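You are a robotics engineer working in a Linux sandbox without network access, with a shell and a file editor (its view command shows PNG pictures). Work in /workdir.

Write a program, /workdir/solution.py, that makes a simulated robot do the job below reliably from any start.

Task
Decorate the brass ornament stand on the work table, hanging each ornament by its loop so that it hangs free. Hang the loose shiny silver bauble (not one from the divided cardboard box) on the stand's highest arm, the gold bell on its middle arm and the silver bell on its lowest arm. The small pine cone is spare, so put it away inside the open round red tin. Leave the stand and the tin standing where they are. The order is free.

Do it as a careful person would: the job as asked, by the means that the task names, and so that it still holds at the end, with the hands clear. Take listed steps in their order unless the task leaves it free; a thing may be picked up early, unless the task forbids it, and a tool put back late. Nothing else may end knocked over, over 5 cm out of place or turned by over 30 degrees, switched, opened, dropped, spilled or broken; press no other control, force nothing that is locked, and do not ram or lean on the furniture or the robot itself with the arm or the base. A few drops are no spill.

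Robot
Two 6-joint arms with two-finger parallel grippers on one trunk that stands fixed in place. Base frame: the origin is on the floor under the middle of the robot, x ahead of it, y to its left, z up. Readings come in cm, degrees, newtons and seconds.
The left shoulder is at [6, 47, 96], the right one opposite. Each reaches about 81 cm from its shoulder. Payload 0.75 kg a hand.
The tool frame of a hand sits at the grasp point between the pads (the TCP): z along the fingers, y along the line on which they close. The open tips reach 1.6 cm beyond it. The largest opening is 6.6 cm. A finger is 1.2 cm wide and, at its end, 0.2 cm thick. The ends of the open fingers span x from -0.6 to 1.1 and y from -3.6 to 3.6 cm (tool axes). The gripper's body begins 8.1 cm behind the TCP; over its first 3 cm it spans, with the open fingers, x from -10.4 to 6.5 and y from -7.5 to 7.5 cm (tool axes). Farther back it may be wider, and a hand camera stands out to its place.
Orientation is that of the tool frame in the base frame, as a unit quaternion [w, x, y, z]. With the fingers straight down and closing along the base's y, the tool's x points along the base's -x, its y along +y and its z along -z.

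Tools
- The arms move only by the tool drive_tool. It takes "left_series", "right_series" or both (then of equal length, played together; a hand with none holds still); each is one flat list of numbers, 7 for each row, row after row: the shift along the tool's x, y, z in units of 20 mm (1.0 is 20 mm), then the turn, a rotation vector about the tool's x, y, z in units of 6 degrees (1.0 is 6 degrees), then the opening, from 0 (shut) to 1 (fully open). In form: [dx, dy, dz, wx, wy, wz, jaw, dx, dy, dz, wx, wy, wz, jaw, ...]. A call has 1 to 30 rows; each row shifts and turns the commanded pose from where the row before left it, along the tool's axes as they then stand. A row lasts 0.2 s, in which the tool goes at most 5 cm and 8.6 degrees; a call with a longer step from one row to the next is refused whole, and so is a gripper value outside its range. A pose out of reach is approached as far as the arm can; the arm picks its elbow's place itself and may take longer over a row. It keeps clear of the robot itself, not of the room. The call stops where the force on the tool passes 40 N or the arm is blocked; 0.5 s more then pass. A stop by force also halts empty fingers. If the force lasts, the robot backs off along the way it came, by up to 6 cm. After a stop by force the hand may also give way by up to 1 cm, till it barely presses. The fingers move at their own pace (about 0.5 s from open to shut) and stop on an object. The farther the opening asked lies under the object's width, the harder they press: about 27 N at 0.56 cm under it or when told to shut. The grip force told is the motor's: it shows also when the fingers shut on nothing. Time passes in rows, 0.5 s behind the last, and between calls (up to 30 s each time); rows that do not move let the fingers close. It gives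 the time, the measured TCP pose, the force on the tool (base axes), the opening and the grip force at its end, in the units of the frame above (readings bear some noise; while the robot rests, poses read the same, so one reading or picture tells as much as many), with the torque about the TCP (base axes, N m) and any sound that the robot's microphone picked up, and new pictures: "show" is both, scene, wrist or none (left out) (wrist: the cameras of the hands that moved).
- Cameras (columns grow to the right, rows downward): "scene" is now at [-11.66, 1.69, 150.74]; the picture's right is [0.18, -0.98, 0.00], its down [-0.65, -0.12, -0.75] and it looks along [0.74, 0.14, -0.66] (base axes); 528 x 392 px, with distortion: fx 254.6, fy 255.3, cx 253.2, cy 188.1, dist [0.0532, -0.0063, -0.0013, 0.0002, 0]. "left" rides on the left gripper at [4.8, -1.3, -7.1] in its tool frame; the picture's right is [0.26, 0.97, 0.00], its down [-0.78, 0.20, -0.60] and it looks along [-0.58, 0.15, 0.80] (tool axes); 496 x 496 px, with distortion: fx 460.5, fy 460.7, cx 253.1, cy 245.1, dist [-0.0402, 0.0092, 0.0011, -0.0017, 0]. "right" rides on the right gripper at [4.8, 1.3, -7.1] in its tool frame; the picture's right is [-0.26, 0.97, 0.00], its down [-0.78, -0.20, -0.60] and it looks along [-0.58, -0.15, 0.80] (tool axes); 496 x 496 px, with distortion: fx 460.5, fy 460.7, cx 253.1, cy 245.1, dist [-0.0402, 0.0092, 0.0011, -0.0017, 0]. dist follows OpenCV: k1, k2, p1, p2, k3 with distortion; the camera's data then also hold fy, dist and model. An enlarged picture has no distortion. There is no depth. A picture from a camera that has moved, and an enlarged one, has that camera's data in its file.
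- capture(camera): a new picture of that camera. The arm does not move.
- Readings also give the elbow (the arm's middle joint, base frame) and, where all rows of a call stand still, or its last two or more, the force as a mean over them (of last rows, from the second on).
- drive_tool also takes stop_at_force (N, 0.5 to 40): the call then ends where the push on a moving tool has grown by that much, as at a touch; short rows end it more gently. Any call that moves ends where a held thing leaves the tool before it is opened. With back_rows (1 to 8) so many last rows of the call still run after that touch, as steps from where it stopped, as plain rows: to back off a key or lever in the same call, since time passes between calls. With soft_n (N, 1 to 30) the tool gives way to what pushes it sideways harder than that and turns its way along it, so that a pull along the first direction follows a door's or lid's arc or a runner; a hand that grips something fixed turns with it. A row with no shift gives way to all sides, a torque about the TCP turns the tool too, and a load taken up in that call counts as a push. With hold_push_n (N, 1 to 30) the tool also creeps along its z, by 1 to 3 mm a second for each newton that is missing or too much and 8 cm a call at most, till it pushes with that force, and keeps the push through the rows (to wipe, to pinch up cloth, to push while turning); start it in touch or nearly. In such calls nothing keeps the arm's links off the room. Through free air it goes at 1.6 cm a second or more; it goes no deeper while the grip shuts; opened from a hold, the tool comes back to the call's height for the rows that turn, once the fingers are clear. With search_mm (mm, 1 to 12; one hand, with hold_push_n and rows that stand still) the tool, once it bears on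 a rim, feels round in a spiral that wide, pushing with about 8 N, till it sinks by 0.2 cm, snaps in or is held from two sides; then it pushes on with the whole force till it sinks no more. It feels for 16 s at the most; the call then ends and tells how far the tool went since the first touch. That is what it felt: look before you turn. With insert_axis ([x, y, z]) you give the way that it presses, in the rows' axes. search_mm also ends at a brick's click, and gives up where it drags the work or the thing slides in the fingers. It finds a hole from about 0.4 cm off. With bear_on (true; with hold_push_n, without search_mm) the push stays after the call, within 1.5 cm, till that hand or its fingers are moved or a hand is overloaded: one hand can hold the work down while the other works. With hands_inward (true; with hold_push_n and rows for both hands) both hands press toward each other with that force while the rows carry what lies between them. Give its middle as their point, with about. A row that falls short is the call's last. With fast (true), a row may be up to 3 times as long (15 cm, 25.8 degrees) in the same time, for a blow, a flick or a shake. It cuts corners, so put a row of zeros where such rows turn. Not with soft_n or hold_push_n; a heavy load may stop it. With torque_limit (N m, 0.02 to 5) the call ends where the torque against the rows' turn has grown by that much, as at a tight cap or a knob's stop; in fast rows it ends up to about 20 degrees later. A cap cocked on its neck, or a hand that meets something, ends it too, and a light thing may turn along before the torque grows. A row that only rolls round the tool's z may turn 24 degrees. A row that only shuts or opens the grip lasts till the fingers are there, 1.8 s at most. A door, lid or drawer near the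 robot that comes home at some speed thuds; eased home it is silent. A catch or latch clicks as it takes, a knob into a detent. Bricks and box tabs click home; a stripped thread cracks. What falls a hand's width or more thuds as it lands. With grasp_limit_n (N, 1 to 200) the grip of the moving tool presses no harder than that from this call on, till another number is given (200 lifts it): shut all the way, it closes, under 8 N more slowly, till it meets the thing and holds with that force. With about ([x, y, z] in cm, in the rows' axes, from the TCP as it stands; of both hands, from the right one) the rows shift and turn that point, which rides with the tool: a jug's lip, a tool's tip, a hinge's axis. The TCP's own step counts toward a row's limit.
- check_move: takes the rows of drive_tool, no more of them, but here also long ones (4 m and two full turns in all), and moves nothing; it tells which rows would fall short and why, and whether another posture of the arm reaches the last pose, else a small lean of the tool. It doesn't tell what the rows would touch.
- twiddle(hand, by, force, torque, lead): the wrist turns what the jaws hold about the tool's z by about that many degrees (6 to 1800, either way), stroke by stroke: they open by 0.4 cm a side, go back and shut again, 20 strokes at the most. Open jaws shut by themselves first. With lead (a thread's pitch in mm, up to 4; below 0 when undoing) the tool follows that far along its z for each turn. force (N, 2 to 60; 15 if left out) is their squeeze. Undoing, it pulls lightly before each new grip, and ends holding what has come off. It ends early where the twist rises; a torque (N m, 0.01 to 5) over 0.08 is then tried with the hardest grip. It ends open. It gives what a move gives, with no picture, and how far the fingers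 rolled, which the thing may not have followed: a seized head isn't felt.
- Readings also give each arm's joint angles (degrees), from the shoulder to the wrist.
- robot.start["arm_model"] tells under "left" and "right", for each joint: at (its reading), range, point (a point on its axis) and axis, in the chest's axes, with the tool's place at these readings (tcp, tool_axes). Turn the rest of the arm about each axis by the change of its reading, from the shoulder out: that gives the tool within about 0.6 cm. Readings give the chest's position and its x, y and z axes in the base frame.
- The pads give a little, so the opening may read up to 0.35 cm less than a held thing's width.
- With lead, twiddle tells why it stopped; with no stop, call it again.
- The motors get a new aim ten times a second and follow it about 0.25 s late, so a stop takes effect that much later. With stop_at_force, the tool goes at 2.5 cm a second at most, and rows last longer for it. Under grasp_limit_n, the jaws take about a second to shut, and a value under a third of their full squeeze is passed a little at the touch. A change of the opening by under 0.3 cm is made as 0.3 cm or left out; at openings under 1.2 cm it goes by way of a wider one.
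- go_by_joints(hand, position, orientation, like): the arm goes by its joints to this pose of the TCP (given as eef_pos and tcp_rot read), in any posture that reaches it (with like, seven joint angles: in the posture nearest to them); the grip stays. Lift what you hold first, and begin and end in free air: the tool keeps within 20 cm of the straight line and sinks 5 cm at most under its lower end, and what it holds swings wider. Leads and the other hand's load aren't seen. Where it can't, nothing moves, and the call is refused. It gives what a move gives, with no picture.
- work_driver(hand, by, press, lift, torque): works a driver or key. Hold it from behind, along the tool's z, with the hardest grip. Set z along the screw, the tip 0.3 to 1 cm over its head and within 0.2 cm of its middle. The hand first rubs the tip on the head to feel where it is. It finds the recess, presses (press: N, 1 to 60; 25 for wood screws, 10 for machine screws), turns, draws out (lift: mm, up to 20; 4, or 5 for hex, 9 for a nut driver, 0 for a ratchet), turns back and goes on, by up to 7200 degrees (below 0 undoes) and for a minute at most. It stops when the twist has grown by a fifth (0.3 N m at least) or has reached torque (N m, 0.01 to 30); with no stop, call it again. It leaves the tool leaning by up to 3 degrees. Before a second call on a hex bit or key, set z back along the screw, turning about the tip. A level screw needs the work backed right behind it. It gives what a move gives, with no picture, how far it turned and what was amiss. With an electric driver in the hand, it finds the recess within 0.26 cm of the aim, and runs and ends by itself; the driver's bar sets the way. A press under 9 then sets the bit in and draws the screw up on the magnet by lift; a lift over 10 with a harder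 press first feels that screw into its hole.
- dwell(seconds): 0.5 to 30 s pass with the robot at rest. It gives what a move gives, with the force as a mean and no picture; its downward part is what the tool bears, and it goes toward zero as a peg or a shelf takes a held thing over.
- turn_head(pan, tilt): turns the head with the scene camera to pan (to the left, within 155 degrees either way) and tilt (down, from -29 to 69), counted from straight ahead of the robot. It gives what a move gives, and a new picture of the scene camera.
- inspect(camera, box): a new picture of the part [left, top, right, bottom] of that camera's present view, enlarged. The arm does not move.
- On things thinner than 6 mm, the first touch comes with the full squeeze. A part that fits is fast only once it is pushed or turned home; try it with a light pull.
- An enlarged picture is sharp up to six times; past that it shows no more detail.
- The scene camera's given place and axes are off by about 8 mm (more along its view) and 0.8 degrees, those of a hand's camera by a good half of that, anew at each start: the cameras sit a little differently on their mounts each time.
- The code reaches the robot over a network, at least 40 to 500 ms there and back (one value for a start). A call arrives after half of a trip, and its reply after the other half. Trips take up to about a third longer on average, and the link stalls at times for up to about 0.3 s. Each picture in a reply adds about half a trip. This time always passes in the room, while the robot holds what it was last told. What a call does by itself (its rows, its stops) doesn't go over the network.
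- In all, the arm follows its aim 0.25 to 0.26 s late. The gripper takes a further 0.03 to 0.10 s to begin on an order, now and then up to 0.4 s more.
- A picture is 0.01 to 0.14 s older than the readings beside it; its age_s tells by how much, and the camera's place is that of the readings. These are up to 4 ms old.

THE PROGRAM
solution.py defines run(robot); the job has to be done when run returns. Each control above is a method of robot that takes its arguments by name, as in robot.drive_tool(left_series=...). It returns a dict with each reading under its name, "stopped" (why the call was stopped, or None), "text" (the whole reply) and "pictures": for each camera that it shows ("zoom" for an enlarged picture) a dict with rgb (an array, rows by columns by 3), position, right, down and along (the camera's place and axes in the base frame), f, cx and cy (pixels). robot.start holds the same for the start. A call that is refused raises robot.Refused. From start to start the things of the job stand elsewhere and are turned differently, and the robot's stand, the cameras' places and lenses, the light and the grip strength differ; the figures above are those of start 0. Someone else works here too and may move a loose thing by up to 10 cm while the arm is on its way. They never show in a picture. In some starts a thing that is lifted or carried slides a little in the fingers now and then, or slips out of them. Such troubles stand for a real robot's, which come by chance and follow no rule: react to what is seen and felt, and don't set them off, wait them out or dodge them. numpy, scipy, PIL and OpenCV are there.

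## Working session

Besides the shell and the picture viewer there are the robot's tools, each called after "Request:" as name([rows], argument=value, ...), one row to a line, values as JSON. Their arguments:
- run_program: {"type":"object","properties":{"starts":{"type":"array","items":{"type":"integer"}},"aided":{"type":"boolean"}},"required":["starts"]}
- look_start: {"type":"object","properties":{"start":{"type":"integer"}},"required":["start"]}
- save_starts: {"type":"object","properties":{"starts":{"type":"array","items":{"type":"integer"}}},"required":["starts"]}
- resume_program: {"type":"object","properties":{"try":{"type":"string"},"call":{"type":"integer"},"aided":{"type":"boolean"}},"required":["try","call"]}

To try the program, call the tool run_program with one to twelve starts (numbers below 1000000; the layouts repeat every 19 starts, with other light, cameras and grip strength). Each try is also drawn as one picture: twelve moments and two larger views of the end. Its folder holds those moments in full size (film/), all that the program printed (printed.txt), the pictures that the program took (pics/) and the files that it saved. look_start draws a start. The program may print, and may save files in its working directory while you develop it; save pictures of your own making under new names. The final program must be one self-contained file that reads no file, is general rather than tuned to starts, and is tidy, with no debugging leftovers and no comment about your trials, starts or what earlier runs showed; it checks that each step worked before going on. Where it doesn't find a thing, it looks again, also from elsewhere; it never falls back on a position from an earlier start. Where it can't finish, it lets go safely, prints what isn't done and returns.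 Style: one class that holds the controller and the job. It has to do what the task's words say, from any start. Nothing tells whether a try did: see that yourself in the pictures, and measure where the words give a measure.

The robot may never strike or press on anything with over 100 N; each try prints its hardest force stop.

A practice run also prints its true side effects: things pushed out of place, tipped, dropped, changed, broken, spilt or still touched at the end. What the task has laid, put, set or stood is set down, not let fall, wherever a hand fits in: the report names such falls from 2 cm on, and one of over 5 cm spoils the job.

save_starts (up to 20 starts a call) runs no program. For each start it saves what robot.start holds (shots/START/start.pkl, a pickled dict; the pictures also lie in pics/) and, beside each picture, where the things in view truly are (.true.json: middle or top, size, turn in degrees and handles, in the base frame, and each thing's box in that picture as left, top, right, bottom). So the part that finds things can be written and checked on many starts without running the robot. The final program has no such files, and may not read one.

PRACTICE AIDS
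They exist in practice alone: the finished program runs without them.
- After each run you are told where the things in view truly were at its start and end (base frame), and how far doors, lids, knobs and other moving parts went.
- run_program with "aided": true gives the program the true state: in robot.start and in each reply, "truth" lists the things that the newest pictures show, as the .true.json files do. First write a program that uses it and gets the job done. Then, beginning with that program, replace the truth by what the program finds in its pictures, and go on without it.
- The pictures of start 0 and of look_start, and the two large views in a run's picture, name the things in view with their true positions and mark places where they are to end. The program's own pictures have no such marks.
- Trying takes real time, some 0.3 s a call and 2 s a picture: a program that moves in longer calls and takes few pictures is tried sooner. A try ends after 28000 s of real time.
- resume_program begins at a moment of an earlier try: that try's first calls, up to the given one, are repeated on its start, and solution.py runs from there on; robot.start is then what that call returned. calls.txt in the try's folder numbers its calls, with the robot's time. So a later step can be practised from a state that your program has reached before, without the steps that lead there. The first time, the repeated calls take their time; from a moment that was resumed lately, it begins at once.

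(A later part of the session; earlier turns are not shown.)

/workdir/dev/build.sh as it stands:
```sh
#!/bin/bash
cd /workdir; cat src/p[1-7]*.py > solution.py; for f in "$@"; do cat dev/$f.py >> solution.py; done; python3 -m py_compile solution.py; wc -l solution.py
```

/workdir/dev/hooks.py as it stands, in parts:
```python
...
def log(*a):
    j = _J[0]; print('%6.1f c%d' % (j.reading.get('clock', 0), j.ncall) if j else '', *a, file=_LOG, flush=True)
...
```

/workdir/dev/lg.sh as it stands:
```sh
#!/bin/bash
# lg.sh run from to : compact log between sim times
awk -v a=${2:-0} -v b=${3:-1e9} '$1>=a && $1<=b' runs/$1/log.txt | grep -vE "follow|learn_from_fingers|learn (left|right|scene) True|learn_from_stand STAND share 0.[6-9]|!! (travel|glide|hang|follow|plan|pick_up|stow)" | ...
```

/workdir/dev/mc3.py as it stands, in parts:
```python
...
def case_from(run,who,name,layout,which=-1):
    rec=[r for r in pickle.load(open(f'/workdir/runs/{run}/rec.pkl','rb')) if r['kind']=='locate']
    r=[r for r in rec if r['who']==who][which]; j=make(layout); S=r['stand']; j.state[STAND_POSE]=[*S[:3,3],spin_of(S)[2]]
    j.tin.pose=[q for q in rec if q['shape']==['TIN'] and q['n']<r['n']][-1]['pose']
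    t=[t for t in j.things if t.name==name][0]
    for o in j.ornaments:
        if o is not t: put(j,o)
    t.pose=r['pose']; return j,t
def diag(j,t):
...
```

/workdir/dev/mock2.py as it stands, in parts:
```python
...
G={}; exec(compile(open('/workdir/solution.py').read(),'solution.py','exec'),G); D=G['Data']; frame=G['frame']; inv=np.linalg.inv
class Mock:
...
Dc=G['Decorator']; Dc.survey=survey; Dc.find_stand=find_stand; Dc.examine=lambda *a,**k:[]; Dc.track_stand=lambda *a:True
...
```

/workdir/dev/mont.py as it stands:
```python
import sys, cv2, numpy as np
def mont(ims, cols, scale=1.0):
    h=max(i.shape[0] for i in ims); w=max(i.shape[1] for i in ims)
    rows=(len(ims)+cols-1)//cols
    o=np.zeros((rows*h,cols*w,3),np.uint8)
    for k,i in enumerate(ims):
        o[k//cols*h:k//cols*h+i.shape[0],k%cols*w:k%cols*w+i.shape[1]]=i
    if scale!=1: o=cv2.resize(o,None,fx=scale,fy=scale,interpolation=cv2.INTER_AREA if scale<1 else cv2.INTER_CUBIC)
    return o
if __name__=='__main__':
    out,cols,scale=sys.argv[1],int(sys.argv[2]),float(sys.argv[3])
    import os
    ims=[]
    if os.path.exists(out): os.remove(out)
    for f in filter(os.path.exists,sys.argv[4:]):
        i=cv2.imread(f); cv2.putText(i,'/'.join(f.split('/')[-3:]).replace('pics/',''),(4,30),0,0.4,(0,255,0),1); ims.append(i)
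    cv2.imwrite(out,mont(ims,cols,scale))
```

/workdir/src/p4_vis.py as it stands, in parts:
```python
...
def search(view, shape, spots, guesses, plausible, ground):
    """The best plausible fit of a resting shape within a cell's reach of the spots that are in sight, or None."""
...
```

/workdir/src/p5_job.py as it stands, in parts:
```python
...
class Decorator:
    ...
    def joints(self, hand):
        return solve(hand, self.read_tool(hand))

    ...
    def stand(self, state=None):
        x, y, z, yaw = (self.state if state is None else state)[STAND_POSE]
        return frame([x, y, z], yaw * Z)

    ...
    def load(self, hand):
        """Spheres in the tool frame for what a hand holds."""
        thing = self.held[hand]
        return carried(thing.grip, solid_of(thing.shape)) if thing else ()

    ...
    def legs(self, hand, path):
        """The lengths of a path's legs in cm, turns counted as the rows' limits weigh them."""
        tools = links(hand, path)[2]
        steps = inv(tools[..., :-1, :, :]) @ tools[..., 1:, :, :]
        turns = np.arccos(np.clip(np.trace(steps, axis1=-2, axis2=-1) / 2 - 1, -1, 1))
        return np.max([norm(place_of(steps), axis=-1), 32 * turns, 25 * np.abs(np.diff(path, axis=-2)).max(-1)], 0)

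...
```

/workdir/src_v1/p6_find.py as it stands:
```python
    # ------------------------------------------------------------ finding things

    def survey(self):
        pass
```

```bash
cd /workdir; W=200 dev/lg.sh 015_start50 490 504 | cut -c1-170; W=220 dev/lg.sh 015_start58 560 660 | grep -E "TIN|surveyed|plan|TRUTH" | cut -c1-220 | head; grep -h "plan pine" runs/014_start115/log.txt | cut -c1-250;  grep "TIN" runs/014_start115/log.txt | tail -3 | cut -c1-150
```

```text
495.3 c134 TRUTH silver bell [41.9 -2.5 76] -> [41.2 -0.5 76] [0 0 1]
503.0 c140 101 confirm TIN 0.78 w0.00 s1.00 n 1 at [59.01 -25.96 76.19] axis [0.01 -0.01 1]
503.0 c140 102 confirm BELL 0.60 w0.70 s0.87 n 1 at [63.27 11.21 78.79] axis [0.09 -0.99 -0.13]
503.0 c140 103 confirm CONE 0.78 w0.81 s1.00 n 1 at [38.61 -11.78 75.92] axis [0.01 -0.01 1]
503.0 c140 104 search BAUBLE 0.51 w0.69 s1.00 n 1 scene spots 101 at [39.33 -0.49 78.87] axis [0.99 0.05 -0.16] tint [-0.14 0.01 -0.01]
503.0 c140 105 search BAUBLE NONE scene spots 101
503.0 c140 106 search BELL NONE scene spots 101
503.0 c140 107 search BELL 0.53 w0.53 s1.00 n 1 scene spots 101 at [86.61 -38.4 78.83] axis [-0.4 -0.88 -0.27] tint [-0.04 -0.03 -0.02]
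503.0 c140 108 search BELL NONE scene spots 101
503.0 c140 surveyed [('tin', 'err 0.6'), ('gold bell', 'err 9.2'), ('silver bauble', 'err 99.4'), ('silver bell', 'err 59.6'), ('pine cone', 'err 0.3')]
503.0 c140 handle silver bell
503.0 c140 plan silver bell NONE [86.61 -38.4 78.83] [-0.4 -0.88 -0.27]
566.3 c183 107 confirm TIN 0.79 w0.00 s1.00 n 1 at [68.02 -15.48 76.05] axis [0 -0.01 1]
566.3 c183 surveyed [('tin', 'err 0.2'), ('gold bell', 'err 0.4'), ('silver bell', 'done'), ('pine cone', 'err 0.1')]
566.3 c183 plan pine cone right True cost 28.9 | pick head 21 pitch 80 | goal head 30 pitch 58 tilt 22 q [43 49 62 -2 59 27] [26 65 34 5 48 -3] cpu 19.8
596.2 c185 plan pine cone right True cost 28.9 | pick head 22 pitch 80 | goal head 30 pitch 58 tilt 22 q [44 49 62 -2 59 26] [26 65 34 5 48 -3] cpu 18.0
649.8 c203 115 confirm TIN 0.80 w0.00 s1.00 n 1 at [68.05 -15.49 76.02] axis [0 -0.01 1]
649.8 c203 surveyed [('tin', 'err 0.3'), ('gold bell', 'err 0.4'), ('pine cone', 'err 0.1')]
649.8 c203 plan pine cone right True cost 29.0 | pick head 21 pitch 80 | goal head 30 pitch 58 tilt 22 q [43 49 62 -2 59 26] [26 65 34 5 48 -3] cpu 19.3
 352.9 c125 plan pine cone right True cost 20.8 | pick head 9 pitch 60 yz 0.00 xz -0.50 | goal head 28 pitch 60 yz 0.00 xz -0.50 tilt 0  hold [0.1 0.1 4.3] q [ 48.  42.  81. -30.  37.  64.] [26. 65. 34.  3. 51. -1.] cpu 16.9
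 379.6 c127 plan pine cone right True cost 20.9 | pick head 6 pitch 60 yz 0.01 xz -0.50 | goal head 28 pitch 60 yz 0.00 xz -0.50 tilt 0  hold [0.1 0.1 4.3] q [ 49.  43.  80. -30.  39.  68.] [26. 65. 34.  3. 51. -1.] cpu 17.0
 418.8 c140   locate 78 stow TIN share 0.74 wire 0.00 seen 0.61 n 2 d [ 0.1 -0.  -0.1 -0.  -0.  -0.3]
 438.5 c149   locate 80 confirm TIN share 0.80 wire 0.00 seen 1.00 n 1 at [ 68.1  -15.87  76.2 ] axis [-0.01 -0.01  1.  ]
 438.5 c153   locate 82 confirm TIN share 0.80 wire 0.00 seen 1.00 n 1 at [ 68.09 -15.85  76.2 ] axis [-0.01 -0.01  1.  ]
```

```bash
cd /workdir; W=170 dev/lg.sh 015_start50 120 200 | grep -E "DROP|TRUTH|BELL|plan" | grep -v "41\.[0-9]* -3"| cut -c1-150; W=170 dev/lg.sh 015_start53 380 620 | grep -E "DROP|TRUTH|BELL|plan s|STOP" | cut -c1-150 | tail -9;  cat dev/mc3.py | head -50
```

```text
132.6 c39 DROP gold bell [61.74 18.45 92.03]
155.5 c49 36 search BELL NONE scene spots 101
155.5 c49 37 search BELL 0.63 w0.66 s0.88 n 1 scene spots 101 at [63.73 11.21 78.44] axis [0.1 -0.98 -0.14] tint [-0.62 0.36 0.1]
155.5 c49 plan gold bell NONE [63.73 11.21 78.44] [0.1 -0.98 -0.14]
179.6 c51 38 go_and_see BELL 0.76 w0.83 s1.00 n 1 at [63.98 10.91 77.91] axis [0.15 -0.97 -0.19]
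187.2 c52 plan gold bell NONE [63.98 10.91 77.91] [0.15 -0.97 -0.19]
187.2 c56 41 confirm BELL 0.61 w0.70 s0.88 n 1 at [63.76 11.21 78.43] axis [0.1 -0.98 -0.15]
187.2 c56 plan gold bell NONE [63.76 11.21 78.43] [0.1 -0.98 -0.15]
199.3 c58 45 go_and_see BELL 0.74 w0.84 s1.00 n 1 at [63.96 10.91 77.91] axis [0.15 -0.97 -0.19]
486.9 c159 STOPPED drive_tool stopped in row 9 (right hand): the held thing left the tool; the commanded pose is now the measured one | clock: 486.9 l
504.8 c169 91 search BELL NONE scene spots 101
504.8 c169 92 search BELL 0.70 w0.78 s1.00 n 1 scene spots 101 at [47.59 -2.93 79.24] axis [-0.36 0.87 -0.34] tint [-0.14 -0.19 -0.04]
504.8 c169 plan silver bell left True cost 11.4 | pick head -55 pitch 53 | goal head 4 pitch 16 tilt 0 yaw -10 q [48 46 81 13 16 151] [64 53 61 -85 63
530.3 c171 93 go_and_see BELL 0.70 w0.75 s1.00 n 1 at [48.33 -2.59 78.29] axis [-0.41 0.87 -0.29]
530.3 c171 plan silver bell NONE [48.33 -2.59 78.29] [-0.41 0.87 -0.29]
539.1 c176 97 confirm BELL 0.71 w0.77 s1.00 n 1 at [47.91 -2.92 78.85] axis [-0.37 0.87 -0.33]
573.8 c185 DROP pine cone [37.98 -11.34 85.85]
590.6 c194 105 confirm BELL 0.70 w0.78 s1.00 n 1 at [47.93 -2.91 78.81] axis [-0.37 0.87 -0.33]
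import sys; sys.argv=['x']; __name__='x'
exec(open('/workdir/dev/mc.py').read())
def case_from(run,who,name,layout,which=-1):
    rec=[r for r in pickle.load(open(f'/workdir/runs/{run}/rec.pkl','rb')) if r['kind']=='locate']
    r=[r for r in rec if r['who']==who][which]; j=make(layout); S=r['stand']; j.state[STAND_POSE]=[*S[:3,3],spin_of(S)[2]]
    j.tin.pose=[q for q in rec if q['shape']==['TIN'] and q['n']<r['n']][-1]['pose']
    t=[t for t in j.things if t.name==name][0]
    for o in j.ornaments:
        if o is not t: put(j,o)
    t.pose=r['pose']; return j,t
def diag(j,t):
    print(t.name,place_of(t.pose),t.pose[:3,2],t.pose[:3,1],'table',j.table())
    loop=carried(t.pose, solid_loop(t.shape)-[0,0,0,.5])
    for kind in t.shape.grasps:
        for h in OTHER:
            tools=t.pose@kind.poses; st=[tools@frame(-APPROACH*Z),tools,frame(LIFT*Z)@tools]
            q=np.stack([j.joints_for(h,s) for s in st],1); ok=np.isfinite(strain(q).max(1))&(np.ptp(q,axis=1).max(1)<45*DEGREE)
            far=balls([0,0,500],1); r0=j.room(h,q[ok,1],kind.opening,far) if ok.any() else np.zeros(0)
            r1=j.room(h,q[ok,1],kind.opening,j.obstacles(h,t)) if ok.any() else r0
            r2=j.room(h,q[ok,1],kind.opening,np.vstack([j.obstacles(h,t),loop])) if ok.any() else r0
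            print('  ',kind.opening,h,'ik',ok.sum(),'table',(r0>.3).sum(),'obst',(r1>.3).sum(),'loop',(r2>.3).sum(),'max',r0.max(initial=-9).round(2),r1.max(initial=-9).round(2))
    print(solve_case(j,t)[0])
if len(sys.argv)==1:
    diag(*case_from('011_start22','go_and_see','silver bell',3))
    diag(*case_from('011_start34','search','pine cone',15))
```

```bash
cd /workdir; python3 dev/mont.py v/m.png 4 0.9 runs/015_start50/o0{37,38}_0*.jpg runs/015_start53/o0{92,93}_0*.jpg; cat dev/mc.py; sed -i 's/^if len(sys.argv)==1:/if 0:/' dev/mc3.py; cat > /tmp/d1.py <<'E'
exec(open('/workdir/dev/mc3.py').read())
def idx(run,who,n): return [r['n'] for r in pickle.load(open(f'/workdir/runs/{run}/rec.pkl','rb')) if r['kind']=='locate' and r['who']==who].index(n)
diag(*case_from('015_start50','go_and_see','gold bell',12,idx('015_start50','go_and_see',38)))
diag(*case_from('015_start53','go_and_see','silver bell',15,idx('015_start53','go_and_see',93)))
E
OMP_NUM_THREADS=1 timeout 300 python3 /tmp/d1.py
```

```text
# planner Monte Carlo: python3 dev/mc.py mode count seed
import sys,pickle,json,time,glob,numpy as np
exec(''.join(open(f).read() for f in sorted(glob.glob('/workdir/src/p[1-7]*.py'))))
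src=open('/workdir/dev/lib.py').read(); exec(src[src.index('NAMES='):])
np.set_printoptions(linewidth=200,suppress=True,precision=1)
LAY=json.load(open('/workdir/dev/layouts.json'))
start=pickle.load(open('/workdir/shots/0/start.pkl','rb'))
def make(n):
    j=Decorator(Data(start=start)); T=true_poses(LAY[str(n)]); S=T['stand']; j.state[STAND_POSE]=[*S[:3,3],spin_of(S)[2]]
    for t in j.things: t.pose=T[t.name]
    j.homes=[j.spot_under(t.shape,t.pose) for t in j.things]
    for h in OTHER:
        P=links(h,PARKED)[2]; j.reading[h+'_eef_pos']=place_of(P); j.reading[h+'_tcp_rot']=np.roll(Rotation.from_matrix(P[:3,:3]).as_quat(),1)
    return j
def put(j,t):
    t.pose=j.stand()@ARMS[t.arm]@frame([HANG_AT,0,-HANG_DEPTH],np.pi/2*Z)@frame(-t.shape.loop*Z) if t.arm else j.tin.pose
    t.placed=t.done=True
def case(mode,seed):
    R=np.random.default_rng(seed); n=seed%19; j=make(n); k=(seed//19)%4; t=j.ornaments[k]
    for o in j.ornaments[:k]: put(j,o)
    if mode=='plain': return j,t,n
    if mode in ('last','droplast'):
        for o in j.ornaments[k+1:]: put(j,o)
        if mode=='last': return j,t,n
    home=j.spot_under(t.shape,t.pose); pole=place_of(j.stand())
    goal=np.r_[(apply(j.stand()@ARMS[t.arm],13*X) if t.arm else place_of(j.tin.pose))[:2],home[2]]
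    for _ in range(500):
        a=R.uniform(0,2*np.pi); d=np.array([np.cos(a),np.sin(a),0])
        if mode=='moved':
            P=frame(d*R.uniform(4,10))@t.pose
        else:
            s=home+(goal-home)*R.uniform(0,1)+d*R.uniform(0,7); rests=t.shape.rests[R.integers(2) if t.shape.ball else 1]
            P=resting_at(t.shape,about(Z,R.uniform(0,7))@rests[R.integers(len(rests))][None],s)[0]
        c=carried(P,solid_of(t.shape)); O=j.clutter(t); m=apply(P,t.shape.middle)-pole
        if m@[-.707,.707,0]<11 and m@[-.707,-.707,0]<25 and (norm(c[:,None,:3]-O[:,:3],axis=-1)-c[:,3:]-O[:,3]).min()>(1 if mode=='moved' else -.3) and norm(apply(P,t.shape.middle)[:2]-place_of(j.tin.pose)[:2])>7: break
    t.pose=P; return j,t,n
def solve_case(j,t):
    steps=''
    for step in range(3):
        p=j.plan(t,OTHER)
        if not p: return steps+'X',None
        final=p.goals.final
        steps+='%s%.0f '%(p.hand[0],p.cost)
        if final: return steps,p
        t.pose=frame(-0.3*Z)@p.goal
    return steps+'X',None
if __name__=='__main__':
    mode=sys.argv[1]; a,b=int(sys.argv[2]),int(sys.argv[3]); res={}; t0=time.time()
    for seed in range(a,b):
        j,t,n=case(mode,seed); P=t.pose; c=time.time(); s,p=solve_case(j,t)
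        res.setdefault(t.name,[]).append(s)
        if 'X' in s: print(seed,t.name,s,apply(P,t.shape.middle),'rel',apply(P,t.shape.middle)[:2]-place_of(j.stand())[:2],'axis',P[:3,2],'%.0fs'%(time.time()-c),flush=True)
    for k,v in res.items(): print(k,'|'.join(x.strip() for x in v))
    print('cpu',round(time.time()-t0))
gold bell [64.  10.9 77.9] [ 0.1 -1.  -0.2] [ 0.  -0.2  1. ] table 75.8933588291554
   6.6 left ik 27 table 0 obst 0 loop 0 max -8.02 -8.02
   6.6 right ik 0 table 0 obst 0 loop 0 max -9.0 -9.0
   5.2 left ik 68 table 0 obst 0 loop 0 max -3.19 -3.19
   5.2 right ik 0 table 0 obst 0 loop 0 max -9.0 -9.0
   5.8 left ik 266 table 0 obst 0 loop 0 max -0.37 -0.5
   5.8 right ik 0 table 0 obst 0 loop 0 max -9.0 -9.0
X
silver bell [48.3 -2.6 78.3] [-0.4  0.9 -0.3] [-0.2  0.2  1. ] table 76.01286157513049
   6.6 left ik 146 table 0 obst 0 loop 0 max -2.49 -2.49
   6.6 right ik 111 table 0 obst 0 loop 0 max -4.57 -4.57
   5.2 left ik 214 table 0 obst 0 loop 0 max -0.51 -0.69
   5.2 right ik 190 table 0 obst 0 loop 0 max -0.85 -1.25
   5.8 left ik 849 table 0 obst 0 loop 0 max 0.13 -0.45
   5.8 right ik 749 table 0 obst 0 loop 0 max -0.16 -0.52
X
```

View /workdir/v/m.png

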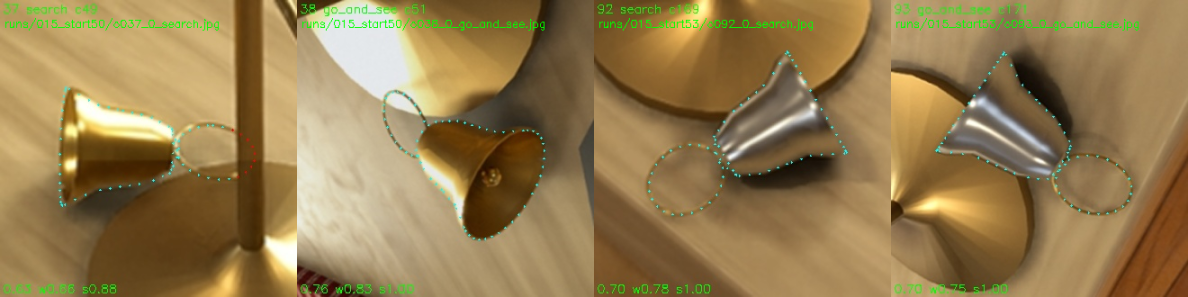

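```bash
cd /workdir; python3 - <<'E'
import glob,re
for f in sorted(glob.glob('runs/00[789]_*/log.txt')+glob.glob('runs/01*/log.txt')):
    L=open(f).read().split('\n'); held=None; t0=0
    for i,l in enumerate(L):
        m=re.search(r'pick_up (left|right) (.*)',l)
        if m: held=m.group(2)
        if 'STOPPED' in l and 'left the tool' in l:
            sh={'gold bell':'BELL','silver bell':'BELL','pine cone':'CONE','silver bauble':'BAUBLE'}.get(held)
            nxt=[x for x in L[i:i+60] if 'search '+str(sh) in x and 'NONE' not in x]
            a=re.search(r'at (\[.*?\]) axis (\[.*?\])',nxt[0]).groups() if nxt and ' at ' in nxt[0] else None
            print(f.split('/')[1],l.split()[0],held,a)
E
```

```text
007_start0 90.5 gold bell None
007_start8 119.5 gold bell None
009_start1 591.4 gold bell ('[67.83 14.39 78.52]', '[-0.24 -0.95 -0.22]')
010_start21 237.0 silver bell ('[47.63 -2.02 76.17]', '[-0.01 -0.01  1.  ]')
010_start31 328.5 silver bell ('[37.7 -7.1 77.8]', '[ 0.86 -0.5  -0.11]')
011_start21 421.0 silver bell ('[50.1   0.4  76.18]', '[-0.  0.  1.]')
011_start21 602.1 pine cone ('[ 43.44 -10.47  76.21]', '[ 0. -0.  1.]')
011_start31 436.3 silver bell ('[41.81 -3.03 75.88]', '[-0.02 -0.01  1.  ]')
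011_start37 431.1 silver bell ('[46.    0.31 75.88]', '[-0.01  0.    1.  ]')
012_start46 146.8 gold bell ('[67.59 22.47 75.56]', '[-0.02 -0.01  1.  ]')
012_start46 473.5 pine cone ('[48.3  -5.88 75.98]', '[-0.  0.  1.]')
014_start117 372.3 pine cone ('[ 35.07 -18.79  76.08]', '[ 0. -0.  1.]')
014_start118 367.4 pine cone ('[ 39.99 -13.29  75.95]', '[ 0. -0.  1.]')
014_start119 140.2 gold bell ('[58.96 10.96 76.11]', '[-0.   -0.01  1.  ]')
014_start119 215.1 gold bell ('[60.28  7.58 75.99]', '[0. 0. 1.]')
015_start53 486.9 silver bell ('[47.59 -2.93 79.24]', '[-0.36  0.87 -0.34]')
015_start53 632.8 pine cone ('[37.52 -9.66 76.07]', '[-0.01 -0.01  1.  ]')
015_start58 804.3 pine cone ('[47.62 -3.42 78.99]', '[ 0.94  0.29 -0.18]')
015_start58 1269.4 pine cone ('[44.5  -5.62 78.38]', '[ 0.92  0.39 -0.05]')
015_start59 207.1 gold bell ('[64.47 20.96 76.08]', '[-0.01 -0.01  1.  ]')
015_start59 320.8 gold bell None
```

```bash
cd /workdir; W=190 dev/lg.sh 015_start59 205 325 | grep -vE "confirm|surveyed" | cut -c1-175; python3 dev/mont.py v/m.png 5 0.75 $(ls runs/015_start59/o0[56]*measure_grip.jpg | head -10)
```

```text
207.1 c66 STOPPED drive_tool stopped in row 10 (left hand): the held thing left the tool; the commanded pose is now the measured one | clock: 207.1 left_eef_pos: [65.11, 19.13
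207.1 c66 !! handle the left arm stopped: stopped in row 10 (left hand): the held thing left the tool; the commanded pose is now the measured one
208.9 c67 jaw left 0 -> 0.0 7.0
208.9 c67 let_go left gold bell
211.1 c68 jaw left 6.6 -> 6.6 0.2
226.2 c76 44 search BELL 0.67 w0.77 s1.00 n 1 scene spots 101 at [64.47 20.96 76.08] axis [-0.01 -0.01 1] tint [-0.73 0.42 0.11]
226.2 c76 handle gold bell
226.2 c76 plan gold bell left True cost 8.4 | pick head -70 pitch 38 | goal head -66 pitch 31 tilt 10 yaw 39 q [12 59 61 64 48 -102] [22 43 60 58 44 -70] cpu 0.3
240.6 c78 45 go_and_see BELL 0.68 w0.75 s1.00 n 1 at [64.47 20.87 76.17] axis [-0.01 0.01 1]
240.6 c78 plan gold bell left True cost 8.5 | pick head 24 pitch 38 | goal head -74 pitch 24 tilt 14 yaw 29 q [36 60 59 -64 50 97] [19 49 52 69 53 -92] cpu 0.4
255.0 c80 watch right [-17.44 -16.65 29.56]
255.0 c80 pick_up left gold bell
255.0 c81 46 pick_up BELL 0.72 w0.79 s0.84 n 1 d [-0 0.1 0 0.7 -0.8 0.6]
262.1 c86 47 pick_up BELL 0.71 w0.82 s0.84 n 1 d [0 0 0 -0 -0.2 0.4]
268.6 c88 jaw left 0 -> 3.51 11.7
271.1 c89 hang left gold bell
282.3 c94 50 measure_grip BELL 0.44 w0.32 s0.55 n 2 d [-1.2 -0.2 -2.4 -0.2 2.6 4.2]
282.3 c94 51 measure_grip BELL 0.38 w0.35 s0.66 n 2 d [1 -1.1 0.3 -38.5 17.7 9]
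282.3 c94 grip False change [0 0 0 -0 -0 -0] loop in arm [13.64 0.04 0.02]
288.9 c95 watch right [2.83 -30.52 24]
291.9 c99 53 measure_grip BELL 0.39 w0.31 s0.62 n 2 d [-1.4 -0.3 -2.2 0.5 -1.8 2.9]
291.9 c99 54 measure_grip BELL 0.40 w0.37 s0.59 n 2 d [-1.4 -1.1 1 60.6 8.4 -7.9]
291.9 c99 grip False change [0 0 0 -0 -0 -0] loop in arm [13.5 0.03 0.2]
299.3 c100 watch right [-21.58 -21.63 24]
300.7 c103 56 measure_grip BELL 0.32 w0.25 s0.78 n 2 d [0.2 0.1 -0 0.3 -0.1 3]
300.7 c103 57 measure_grip BELL 0.37 w0.24 s0.44 n 2 d [0.7 -0.2 -1.3 -35.9 12.1 -1.1]
300.7 c103 grip False change [0 0 0 -0 -0 -0] loop in arm [13.45 -0.07 0.36]
308.7 c104 watch right [2.85 -19.52 24]
310.1 c107 59 measure_grip BELL 0.46 w0.32 s0.59 n 2 d [-1.2 -0.3 -2.4 0.2 0.4 5.7]
310.1 c107 60 measure_grip BELL 0.35 w0.30 s0.83 n 2 d [-1.1 -2 -2.1 28.2 9.1 9.6]
310.1 c107 grip False change [0 0 0 -0 -0 -0] loop in arm [13.57 0.02 0.64]
310.1 c107 !! handle the loop cannot be seen
314.8 c108 jaw left 0 -> 3.33 11.6
314.8 c108 put_back left gold bell
320.8 c109 STOPPED drive_tool stopped in row 24 (left hand): the held thing left the tool; the commanded pose is now the measured one | clock: 320.8 left_eef_pos: [74.21, 36.4
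320.8 c109 !! put_back the left arm stopped: stopped in row 24 (left hand): the held thing left the tool; the commanded pose is now the measured one
```

View /workdir/v/m.png

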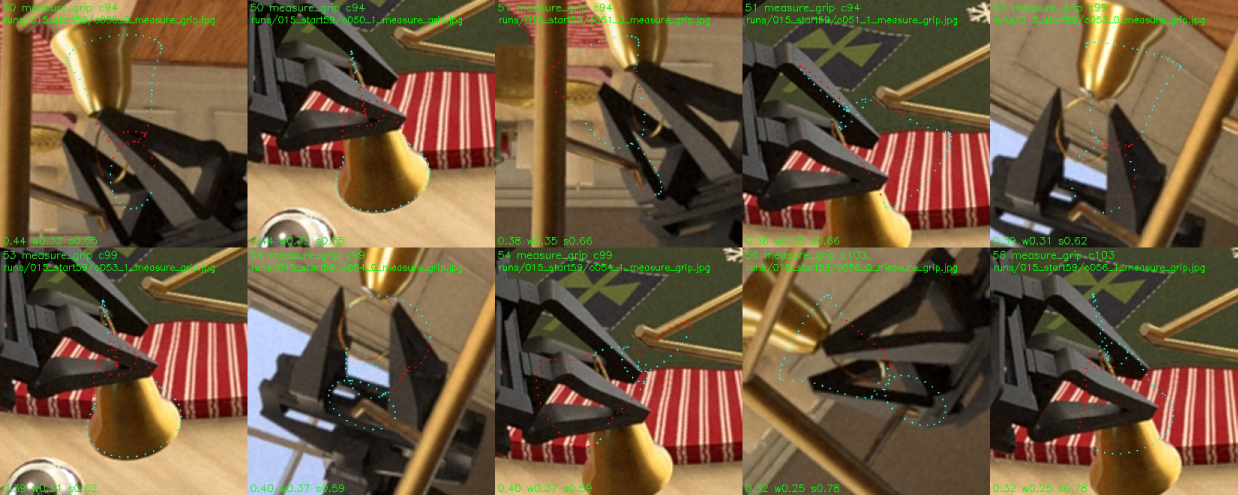

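```bash
cd /workdir; cat dev/mock2.py | head -90
```

```text
"""kinematic mock with a fake locate, to test logic and planning"""
import sys,pickle,json,time,os,numpy as np,runpy
from scipy.spatial.transform import Rotation as Rot
os.makedirs('/tmp/mock',exist_ok=True); os.chdir('/tmp/mock')
G={}; exec(compile(open('/workdir/solution.py').read(),'solution.py','exec'),G); D=G['Data']; frame=G['frame']; inv=np.linalg.inv
class Mock:
    class Refused(Exception): pass
    def __init__(s,n):
        s.start=pickle.load(open(f'/workdir/shots/{n}/start.pkl','rb')); s.truth=json.load(open(f'/workdir/shots/{n}/pics/000_scene.true.json'))['things']
        L=json.load(open('/workdir/dev/layouts.json'))[str(n)]; s.start['truth']=L
        s.T={h:frame(s.start[h+'_eef_pos'],Rot.from_quat(np.roll(s.start[h+'_tcp_rot'],-1)).as_rotvec()) for h in('left','right')}; s.w=dict(left=6.6,right=6.6); s.n=s.t=s.pics=0
    def reply(s):
        r=dict(s.start); r.pop('truth'); r['pictures']=dict(r['pictures'],zoom=r['pictures']['scene']); s.n+=1; r['clock']=s.t
        for h,T in s.T.items():
            r[h+'_eef_pos']=list(T[:3,3]); r[h+'_tcp_rot']=list(np.roll(Rot.from_matrix(T[:3,:3]).as_quat(),1)); r[h+'_gripper_width']=s.w[h]
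        return r
    def go_by_joints(s,hand,position,orientation,like): s.T[hand]=frame(position,Rot.from_quat(np.roll(orientation,-1)).as_rotvec()); s.t+=3; return s.reply()
    def drive_tool(s,**k):
        for h in s.T:
            if h+'_series' in k:
                a=np.array(k[h+'_series']).reshape(-1,7); assert 1<=len(a)<=30; s.t+=len(a)*.2+.7
                for r in a:
                    assert np.linalg.norm(r[:3])<=2.5 and np.linalg.norm(r[3:6])*6<=8.6 and 0<=r[6]<=1,r
                    s.T[h]=s.T[h]@frame(r[:3]*2,np.radians(r[3:6]*6))
                j=G['_J'][0]; near=min((t for t in j.ornaments if t.pose is not None),key=lambda t:np.linalg.norm(t.pose[:3,3]-s.T[h][:3,3]),default=None)
                if a[-1,6]>0: s.w[h]=a[-1,6]*6.6
                elif not j.held[h]: s.w[h]=np.mean(near.shape.widths)
        return s.reply()
    def inspect(s,**k): s.pics+=1; return s.reply()
    capture=inspect
    def __getattr__(s,n): return lambda **k: s.reply()
def fake(views,shape,guesses,reach,density,dev,expected=None,tries=4):
    pose=guesses[0] if expected is None else expected
    pts=G['apply'](pose,G['outline'](shape,G['apply'](inv(pose),views[0].pose[:3,3]))[0]); seen=G['in_sight'](views[0],pts).mean()
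    G['log']('  seen %.2f'%seen,sys._getframe(1).f_code.co_name,len(views))
    return D(pose=pose,covariance=np.eye(6)*1e-4,shape=shape,share=.8,wire_share=.8,seen=seen if views[0].camera!='scene' else 1,score=.8)
G['locate']=fake
G['locate_resting']=lambda view,shape,spot,*a: fake([view],shape,[min((t.pose for t in G['_J'][0].things if t.pose is not None),key=lambda p:np.linalg.norm(G['apply'](p,shape.middle)[:2]-spot[:2]))],0,0,0)
def find_stand(self):
    T=self.truth; S=T['stand']; self.state[G['STAND_POSE']]=[*S[:3,3],G['spin_of'](S)[2]]; self.stand_found=True
    for t in self.things: t.pose=T[t.name]
    exec(os.environ.get('SETUP',''),G,dict(j=self))
def survey(self,things):
    for t in self.things:
        if t.placed: t.done=True
Dc=G['Decorator']; Dc.survey=survey; Dc.find_stand=find_stand; Dc.examine=lambda *a,**k:[]; Dc.track_stand=lambda *a:True
if __name__=='__main__':
    for n in sys.argv[1:]:
        m=Mock(int(n)); t=time.time(); G['log']('=====',n); G['run'](m); print('mock',n,'calls',m.n,'pics',m.pics,'sim s',round(m.t),'cpu',round(time.time()-t,1),[t.name for t in G['_J'][0].ornaments if not t.done],flush=True)
```

```bash
cd /workdir; dev/build.sh hooks >/dev/null; cat > dev/mock3.py <<'E'
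import sys; args=sys.argv[1:]; __name__='x'
exec(open('/workdir/dev/mock2.py').read())
f0=Dc.follow; out={}
def follow(self,hand,path,pace,*a):
    t=self.held[hand]
    if t and pace==G['CARRY_PACE']:
        P=G['links'](hand,np.vstack([self.joints(hand),path]))[2][:,:3,3]; m=P-self.stand()[:3,3]; e=m@[-.707,.707,0]
        L=self.legs(hand,np.vstack([self.joints(hand),path]))
        out.setdefault(t.name,[]).append('e%.0f/%.0f h%.0f L%.0f'%(e.max(),max(e[0],e[-1]),m[:,2].max()-max(m[0,2],m[-1,2]),L.sum()))
    return f0(self,hand,path,pace,*a)
Dc.follow=follow
t=time.time()
for n in args:
    G['run'](Mock(int(n)))
for k,v in out.items(): print(k,' | '.join(v))
print(round(time.time()-t))
E
ls shots | tr '\n' ' '; (OMP_NUM_THREADS=1 timeout 550 python3 dev/mock3.py 0 1 2 3 4 5 6 7 8 > /tmp/a.txt &  OMP_NUM_THREADS=1 timeout 550 python3 dev/mock3.py 9 10 11 12 13 14 15 16 17 18 > /tmp/b.txt; wait); cat /tmp/a.txt /tmp/b.txt
```

```text
0 1 10 11 12 13 14 15 16 17 18 2 3 4 5 6 7 8 9 gold bell e9/9 h0 L12 | e5/5 h0 L1 | e5/5 h0 L27 | e5/5 h0 L1 | e6/6 h0 L10 | e5/5 h0 L1 | e9/6 h0 L21 | e5/5 h0 L1 | e7/5 h0 L23 | e5/5 h0 L1 | e9/6 h0 L21 | e5/5 h0 L1 | e7/6 h0 L21 | e5/5 h0 L1 | e6/6 h0 L10 | e5/5 h0 L1 | e13/8 h0 L80 | e5/5 h0 L1
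silver bauble e18/14 h1 L147 | e20/15 h0 L147 | e20/15 h0 L147 | e18/14 h1 L147 | e18/15 h2 L142 | e18/14 h1 L147 | e18/14 h1 L146 | e20/15 h0 L147 | e20/15 h0 L147
silver bell e7/7 h0 L6 | e6/6 h0 L7 | e5/5 h0 L6 | e12/6 h0 L24 | e8/5 h5 L67 | e6/6 h0 L18 | e7/7 h0 L9 | e16/6 h0 L76 | e6/6 h0 L8
pine cone e4/4 h0 L45 | e-16/-16 h0 L2 | e-1/-1 h0 L28 | e-19/-19 h0 L2 | e1/1 h0 L18 | e-16/-16 h0 L2 | e2/2 h3 L22 | e-16/-16 h0 L2 | e1/1 h1 L42 | e-12/-12 h0 L2 | e4/4 h1 L20 | e-12/-12 h0 L3 | e4/4 h1 L25 | e-10/-10 h0 L2 | e3/3 h0 L27 | e-23/-23 h0 L2 | e0/0 h0 L20 | e-19/-19 h0 L2
157
gold bell e9/6 h0 L21 | e5/5 h0 L1 | e8/6 h0 L24 | e17/7 h0 L81 | e5/5 h0 L1 | e9/6 h0 L23 | e5/5 h0 L1 | e7/6 h0 L21 | e5/5 h0 L1 | e7/4 h0 L30 | e9/7 h0 L21 | e5/5 h0 L1 | e9/6 h0 L21 | e5/5 h0 L1 | e7/7 h0 L11 | e5/5 h0 L1 | e6/6 h0 L10 | e5/5 h0 L1
silver bauble e18/14 h1 L147 | e20/15 h0 L147 | e20/15 h0 L147 | e18/15 h2 L142 | e18/14 h1 L146 | e20/15 h0 L147 | e18/15 h2 L142 | e18/14 h1 L147 | e20/15 h0 L147 | e20/15 h0 L147
silver bell e21/6 h7 L81 | e8/6 h0 L59 | e6/6 h0 L7 | e17/6 h3 L77 | e7/7 h0 L6 | e6/6 h0 L8 | e6/6 h0 L9 | e7/7 h0 L5 | e6/6 h0 L6 | e6/6 h0 L8
pine cone e3/3 h0 L21 | e-15/-15 h0 L2 | e-5/-5 h1 L20 | e-20/-20 h0 L2 | e2/2 h0 L19 | e-17/-17 h0 L2 | e3/3 h0 L25 | e-22/-22 h0 L2 | e1/1 h1 L24 | e-18/-18 h0 L2 | e-3/-3 h0 L15 | e-17/-17 h0 L2 | e4/4 h0 L20 | e-15/-15 h0 L2 | e2/2 h3 L25 | e-19/-19 h0 L2 | e4/4 h0 L18 | e-14/-14 h0 L2 | e-1/-1 h0 L13 | e-13/-13 h0 L2
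133
```

```bash
cd /workdir; wc -l src/*.py solution.py; cat dev/build.sh; ls runs | tail -30
```

```text
    91 src/p1_base.py
   108 src/p2_shapes.py
   124 src/p3_arm.py
   364 src/p4_vis.py
   329 src/p5_job.py
   128 src/p6_find.py
   415 src/p7_job.py
  1668 solution.py
  3227 total
#!/bin/bash
cd /workdir; cat src/p[1-7]*.py > solution.py; for f in "$@"; do cat dev/$f.py >> solution.py; done; python3 -m py_compile solution.py; wc -l solution.py
013_start104
013_start105
013_start106
013_start107
013_start108
013_start109
013_start110
013_start111
014_start112
014_start113
014_start114
014_start115
014_start116
014_start117
014_start118
014_start119
014_start120
014_start121
014_start122
014_start123
015_start50
015_start51
015_start52
015_start53
015_start54
015_start55
015_start56
015_start57
015_start58
015_start59
```

```bash
cd /workdir; cat src/p6_find.py
```

```text
    # ------------------------------------------------------------ finding things

    def cells(self):
        """Spots at the table's height that cover what the arms can reach."""
        spots = grid(range(24, 90, CELL), range(-48, 49, CELL), [self.table()]).T
        return spots[np.min([norm(spots - shoulder(hand), axis=1) for hand in OTHER], 0) < 84]

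    def track_stand(self, view):
        """Makes sure of the stand in a view from the head, and searches for it if it is not where it was."""
        if self.stand_found and self.learn_from_stand(view):
            return True
        found = search(view, STAND, self.cells(), STAND.rests[0][::15], lambda pose: True, lambda spot: spot)
        if not found:
            return False
        for _ in range(2):
            found = locate([view], STAND, found.pose @ STAND.rests[0], 0.8, STAND.density, spread(2, [1.5, 1.5, 20]))
        if found.share < 0.55:
            return False
        before = self.stand()
        self.state[STAND_POSE] = *place_of(found.pose)[:2], self.table(), np.arctan2(found.pose[1, 0], found.pose[0, 0])
        self.covariance[STAND_POSE, STAND_POSE] += np.diag([25, 25, 0, 0.1])
        self.learn(view, found, self.stand, spread(0.1, 0.1))
        self.stand_found = True
        for thing in self.ornaments:
            if thing.arm and thing.placed and thing.pose is not None:
                thing.pose = self.stand() @ inv(before) @ thing.pose
        return True

    def find_stand(self):
        """Turns the head until it sees the stand, and gives that view."""
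        for pan, tilt in (0, 45), (0, 38), (20, 45), (-20, 45):
            self.scene = make_view(self.call('turn_head', pan=pan, tilt=tilt)['pictures']['scene'])
            view = self.zoom(apply(about(Z, pan * DEGREE), WORKPLACE), 100, 2)
            if self.track_stand(view):
                return view
        raise RuntimeError('the stand is not found')

    def crossing(self, thing, pose):
        """Where along its arm the rod's line passes the plane of the loop, and how far from the loop's middle."""
        loop = inv(self.stand() @ ARMS[thing.arm]) @ pose @ frame(thing.shape.loop * Z)
        along = place_of(loop) @ loop[:3, 1] / (loop[0, 1] + 1e-9)
        return along, norm(along * X - place_of(loop))

    def screens(self, thing):
        """Boxes for the stand and for the other things that hang on it."""
        hung = [cubes(carried(other.pose, other.shape.solid)) for other in self.ornaments
                if other.arm and other.placed and other is not thing]
        return joined(altered(STAND.boxes, frames=self.stand() @ STAND.boxes.frames), *hung)

    def screened(self, view, thing):
        return altered(view, boxes=joined(view.boxes, self.screens(thing)))

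    def find_hanging(self, view, thing):
        """The fit of an ornament that hangs free from its arm, or None."""
        arm, (along, yaw) = self.stand() @ ARMS[thing.arm], grid((4, 5.5, 7, 8.5), range(40, 141, 20))
        guesses = arm @ frame(np.outer(along, X) - (HANG_DEPTH + thing.shape.loop) * Z) @ about(Z, yaw * DEGREE)
        found = locate([view], thing.shape, guesses, 0.8, 12, spread([1, 1, 0.3], [5, 5, 25]))
        along, aside, _ = apply(inv(arm) @ found.pose, thing.shape.loop * Z)
        hangs = 3 < along < ROD_TIP[0] + 0.5 and abs(aside) < 2 and found.pose[2, 2] > 0.95
        return found if hangs and found.share > 0.55 and found.seen > 0.55 else None

    def confirm(self, view, thing):
        """Whether a view shows a thing where it was left, or the cone in the tin; notes its pose and if it is done."""
        shape, found = thing.shape, None
        if thing.placed and thing.arm:
            found = self.find_hanging(view, thing)
        elif thing.pose is not None and not thing.placed:
            found = locate_resting(view, shape, self.spot_under(shape, thing.pose), 2.5, min(shape.density, 10),
                                   thing.pose)
            found = found if is_clear(found) and has_tint(view, thing, found.pose) else None
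        if not found and shape is CONE and self.tin.pose is not None and is_filled(view, self.tin.pose):
            found, thing.placed = self.tin, True
        if found:
            thing.pose, thing.done = found.pose, thing.placed
        return bool(found)

    def seek(self, view, thing, others):
        """Whether a thing is found on the table, away from the others."""
        shape, best = thing.shape, None
        taken = [apply(other.pose, other.shape.middle) for other in others]

        def plausible(pose):
            apart = all(norm(apply(pose, shape.middle) - middle) > 3.5 for middle in taken)
            return apart and has_tint(view, thing, pose)

        for guesses in [shape.rests[0]] + [rests[::3] for rests in shape.rests[1:]]:
            found = search(view, shape, self.cells(), guesses, plausible, self.ground)
            if found and (not best or found.score > best.score):
                best = found
            if best and best.share > 0.62:
                break
        if best:
            thing.pose, thing.placed, thing.done = best.pose, False, False
        return bool(best)

    def examine(self, view, things, last=False):
        """Notes where the things are in a view, and gives those that it does not show. All are first sought where they
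        were, so that none is mistaken for another. Hung things that are hidden are sought only in the last view."""
        views = {thing.name: self.screened(view, thing) for thing in things}
        missing = [thing for thing in things if not self.confirm(views[thing.name], thing)]
        for thing in missing[:]:
            others = [other for other in self.things if other.pose is not None and other not in missing]
            marks = apply(thing.pose, solid_of(thing.shape)[:, :3]) if thing.placed and not last else None
            if marks is None or in_sight(views[thing.name], marks).mean() > 0.7:
                if self.seek(views[thing.name], thing, others):
                    missing.remove(thing)
        return missing

    def survey(self, things):
        """Looks for things from the head and then, for those that are still missing, from the hands."""
        overview = self.zoom(WORKPLACE, 100, 2)
        self.covariance[STAND_POSE, STAND_POSE] += np.diag(NUDGE ** 2)
        self.track_stand(overview)
        missing = self.examine(overview, things)
        for hand, target, slopes in [('left', [0, 10, 14], (20, 30, 40)), ('right', [0, -12, 5], (40, 50, 60)),
                                     ('left', [14, 14, 5], (40, 50, 60)), ('right', [14, -10, 5], (40, 50, 60))]:
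            if missing:
                options = self.viewpoints(hand, place_of(self.stand()) + target, (34, 40), slopes, 4)
                self.visit(hand, options, 3 * norm(options.joints - PARKED, axis=1))
                view = self.look(hand)
                self.learn_from_stand(view)
                missing = self.examine(view, missing)
                self.park(hand)
        for thing in self.examine(overview, missing, last=True):
            thing.tries += MOST_TRIES // 2 + 1
            thing.done = False
            if not thing.placed:
                thing.pose = None
```

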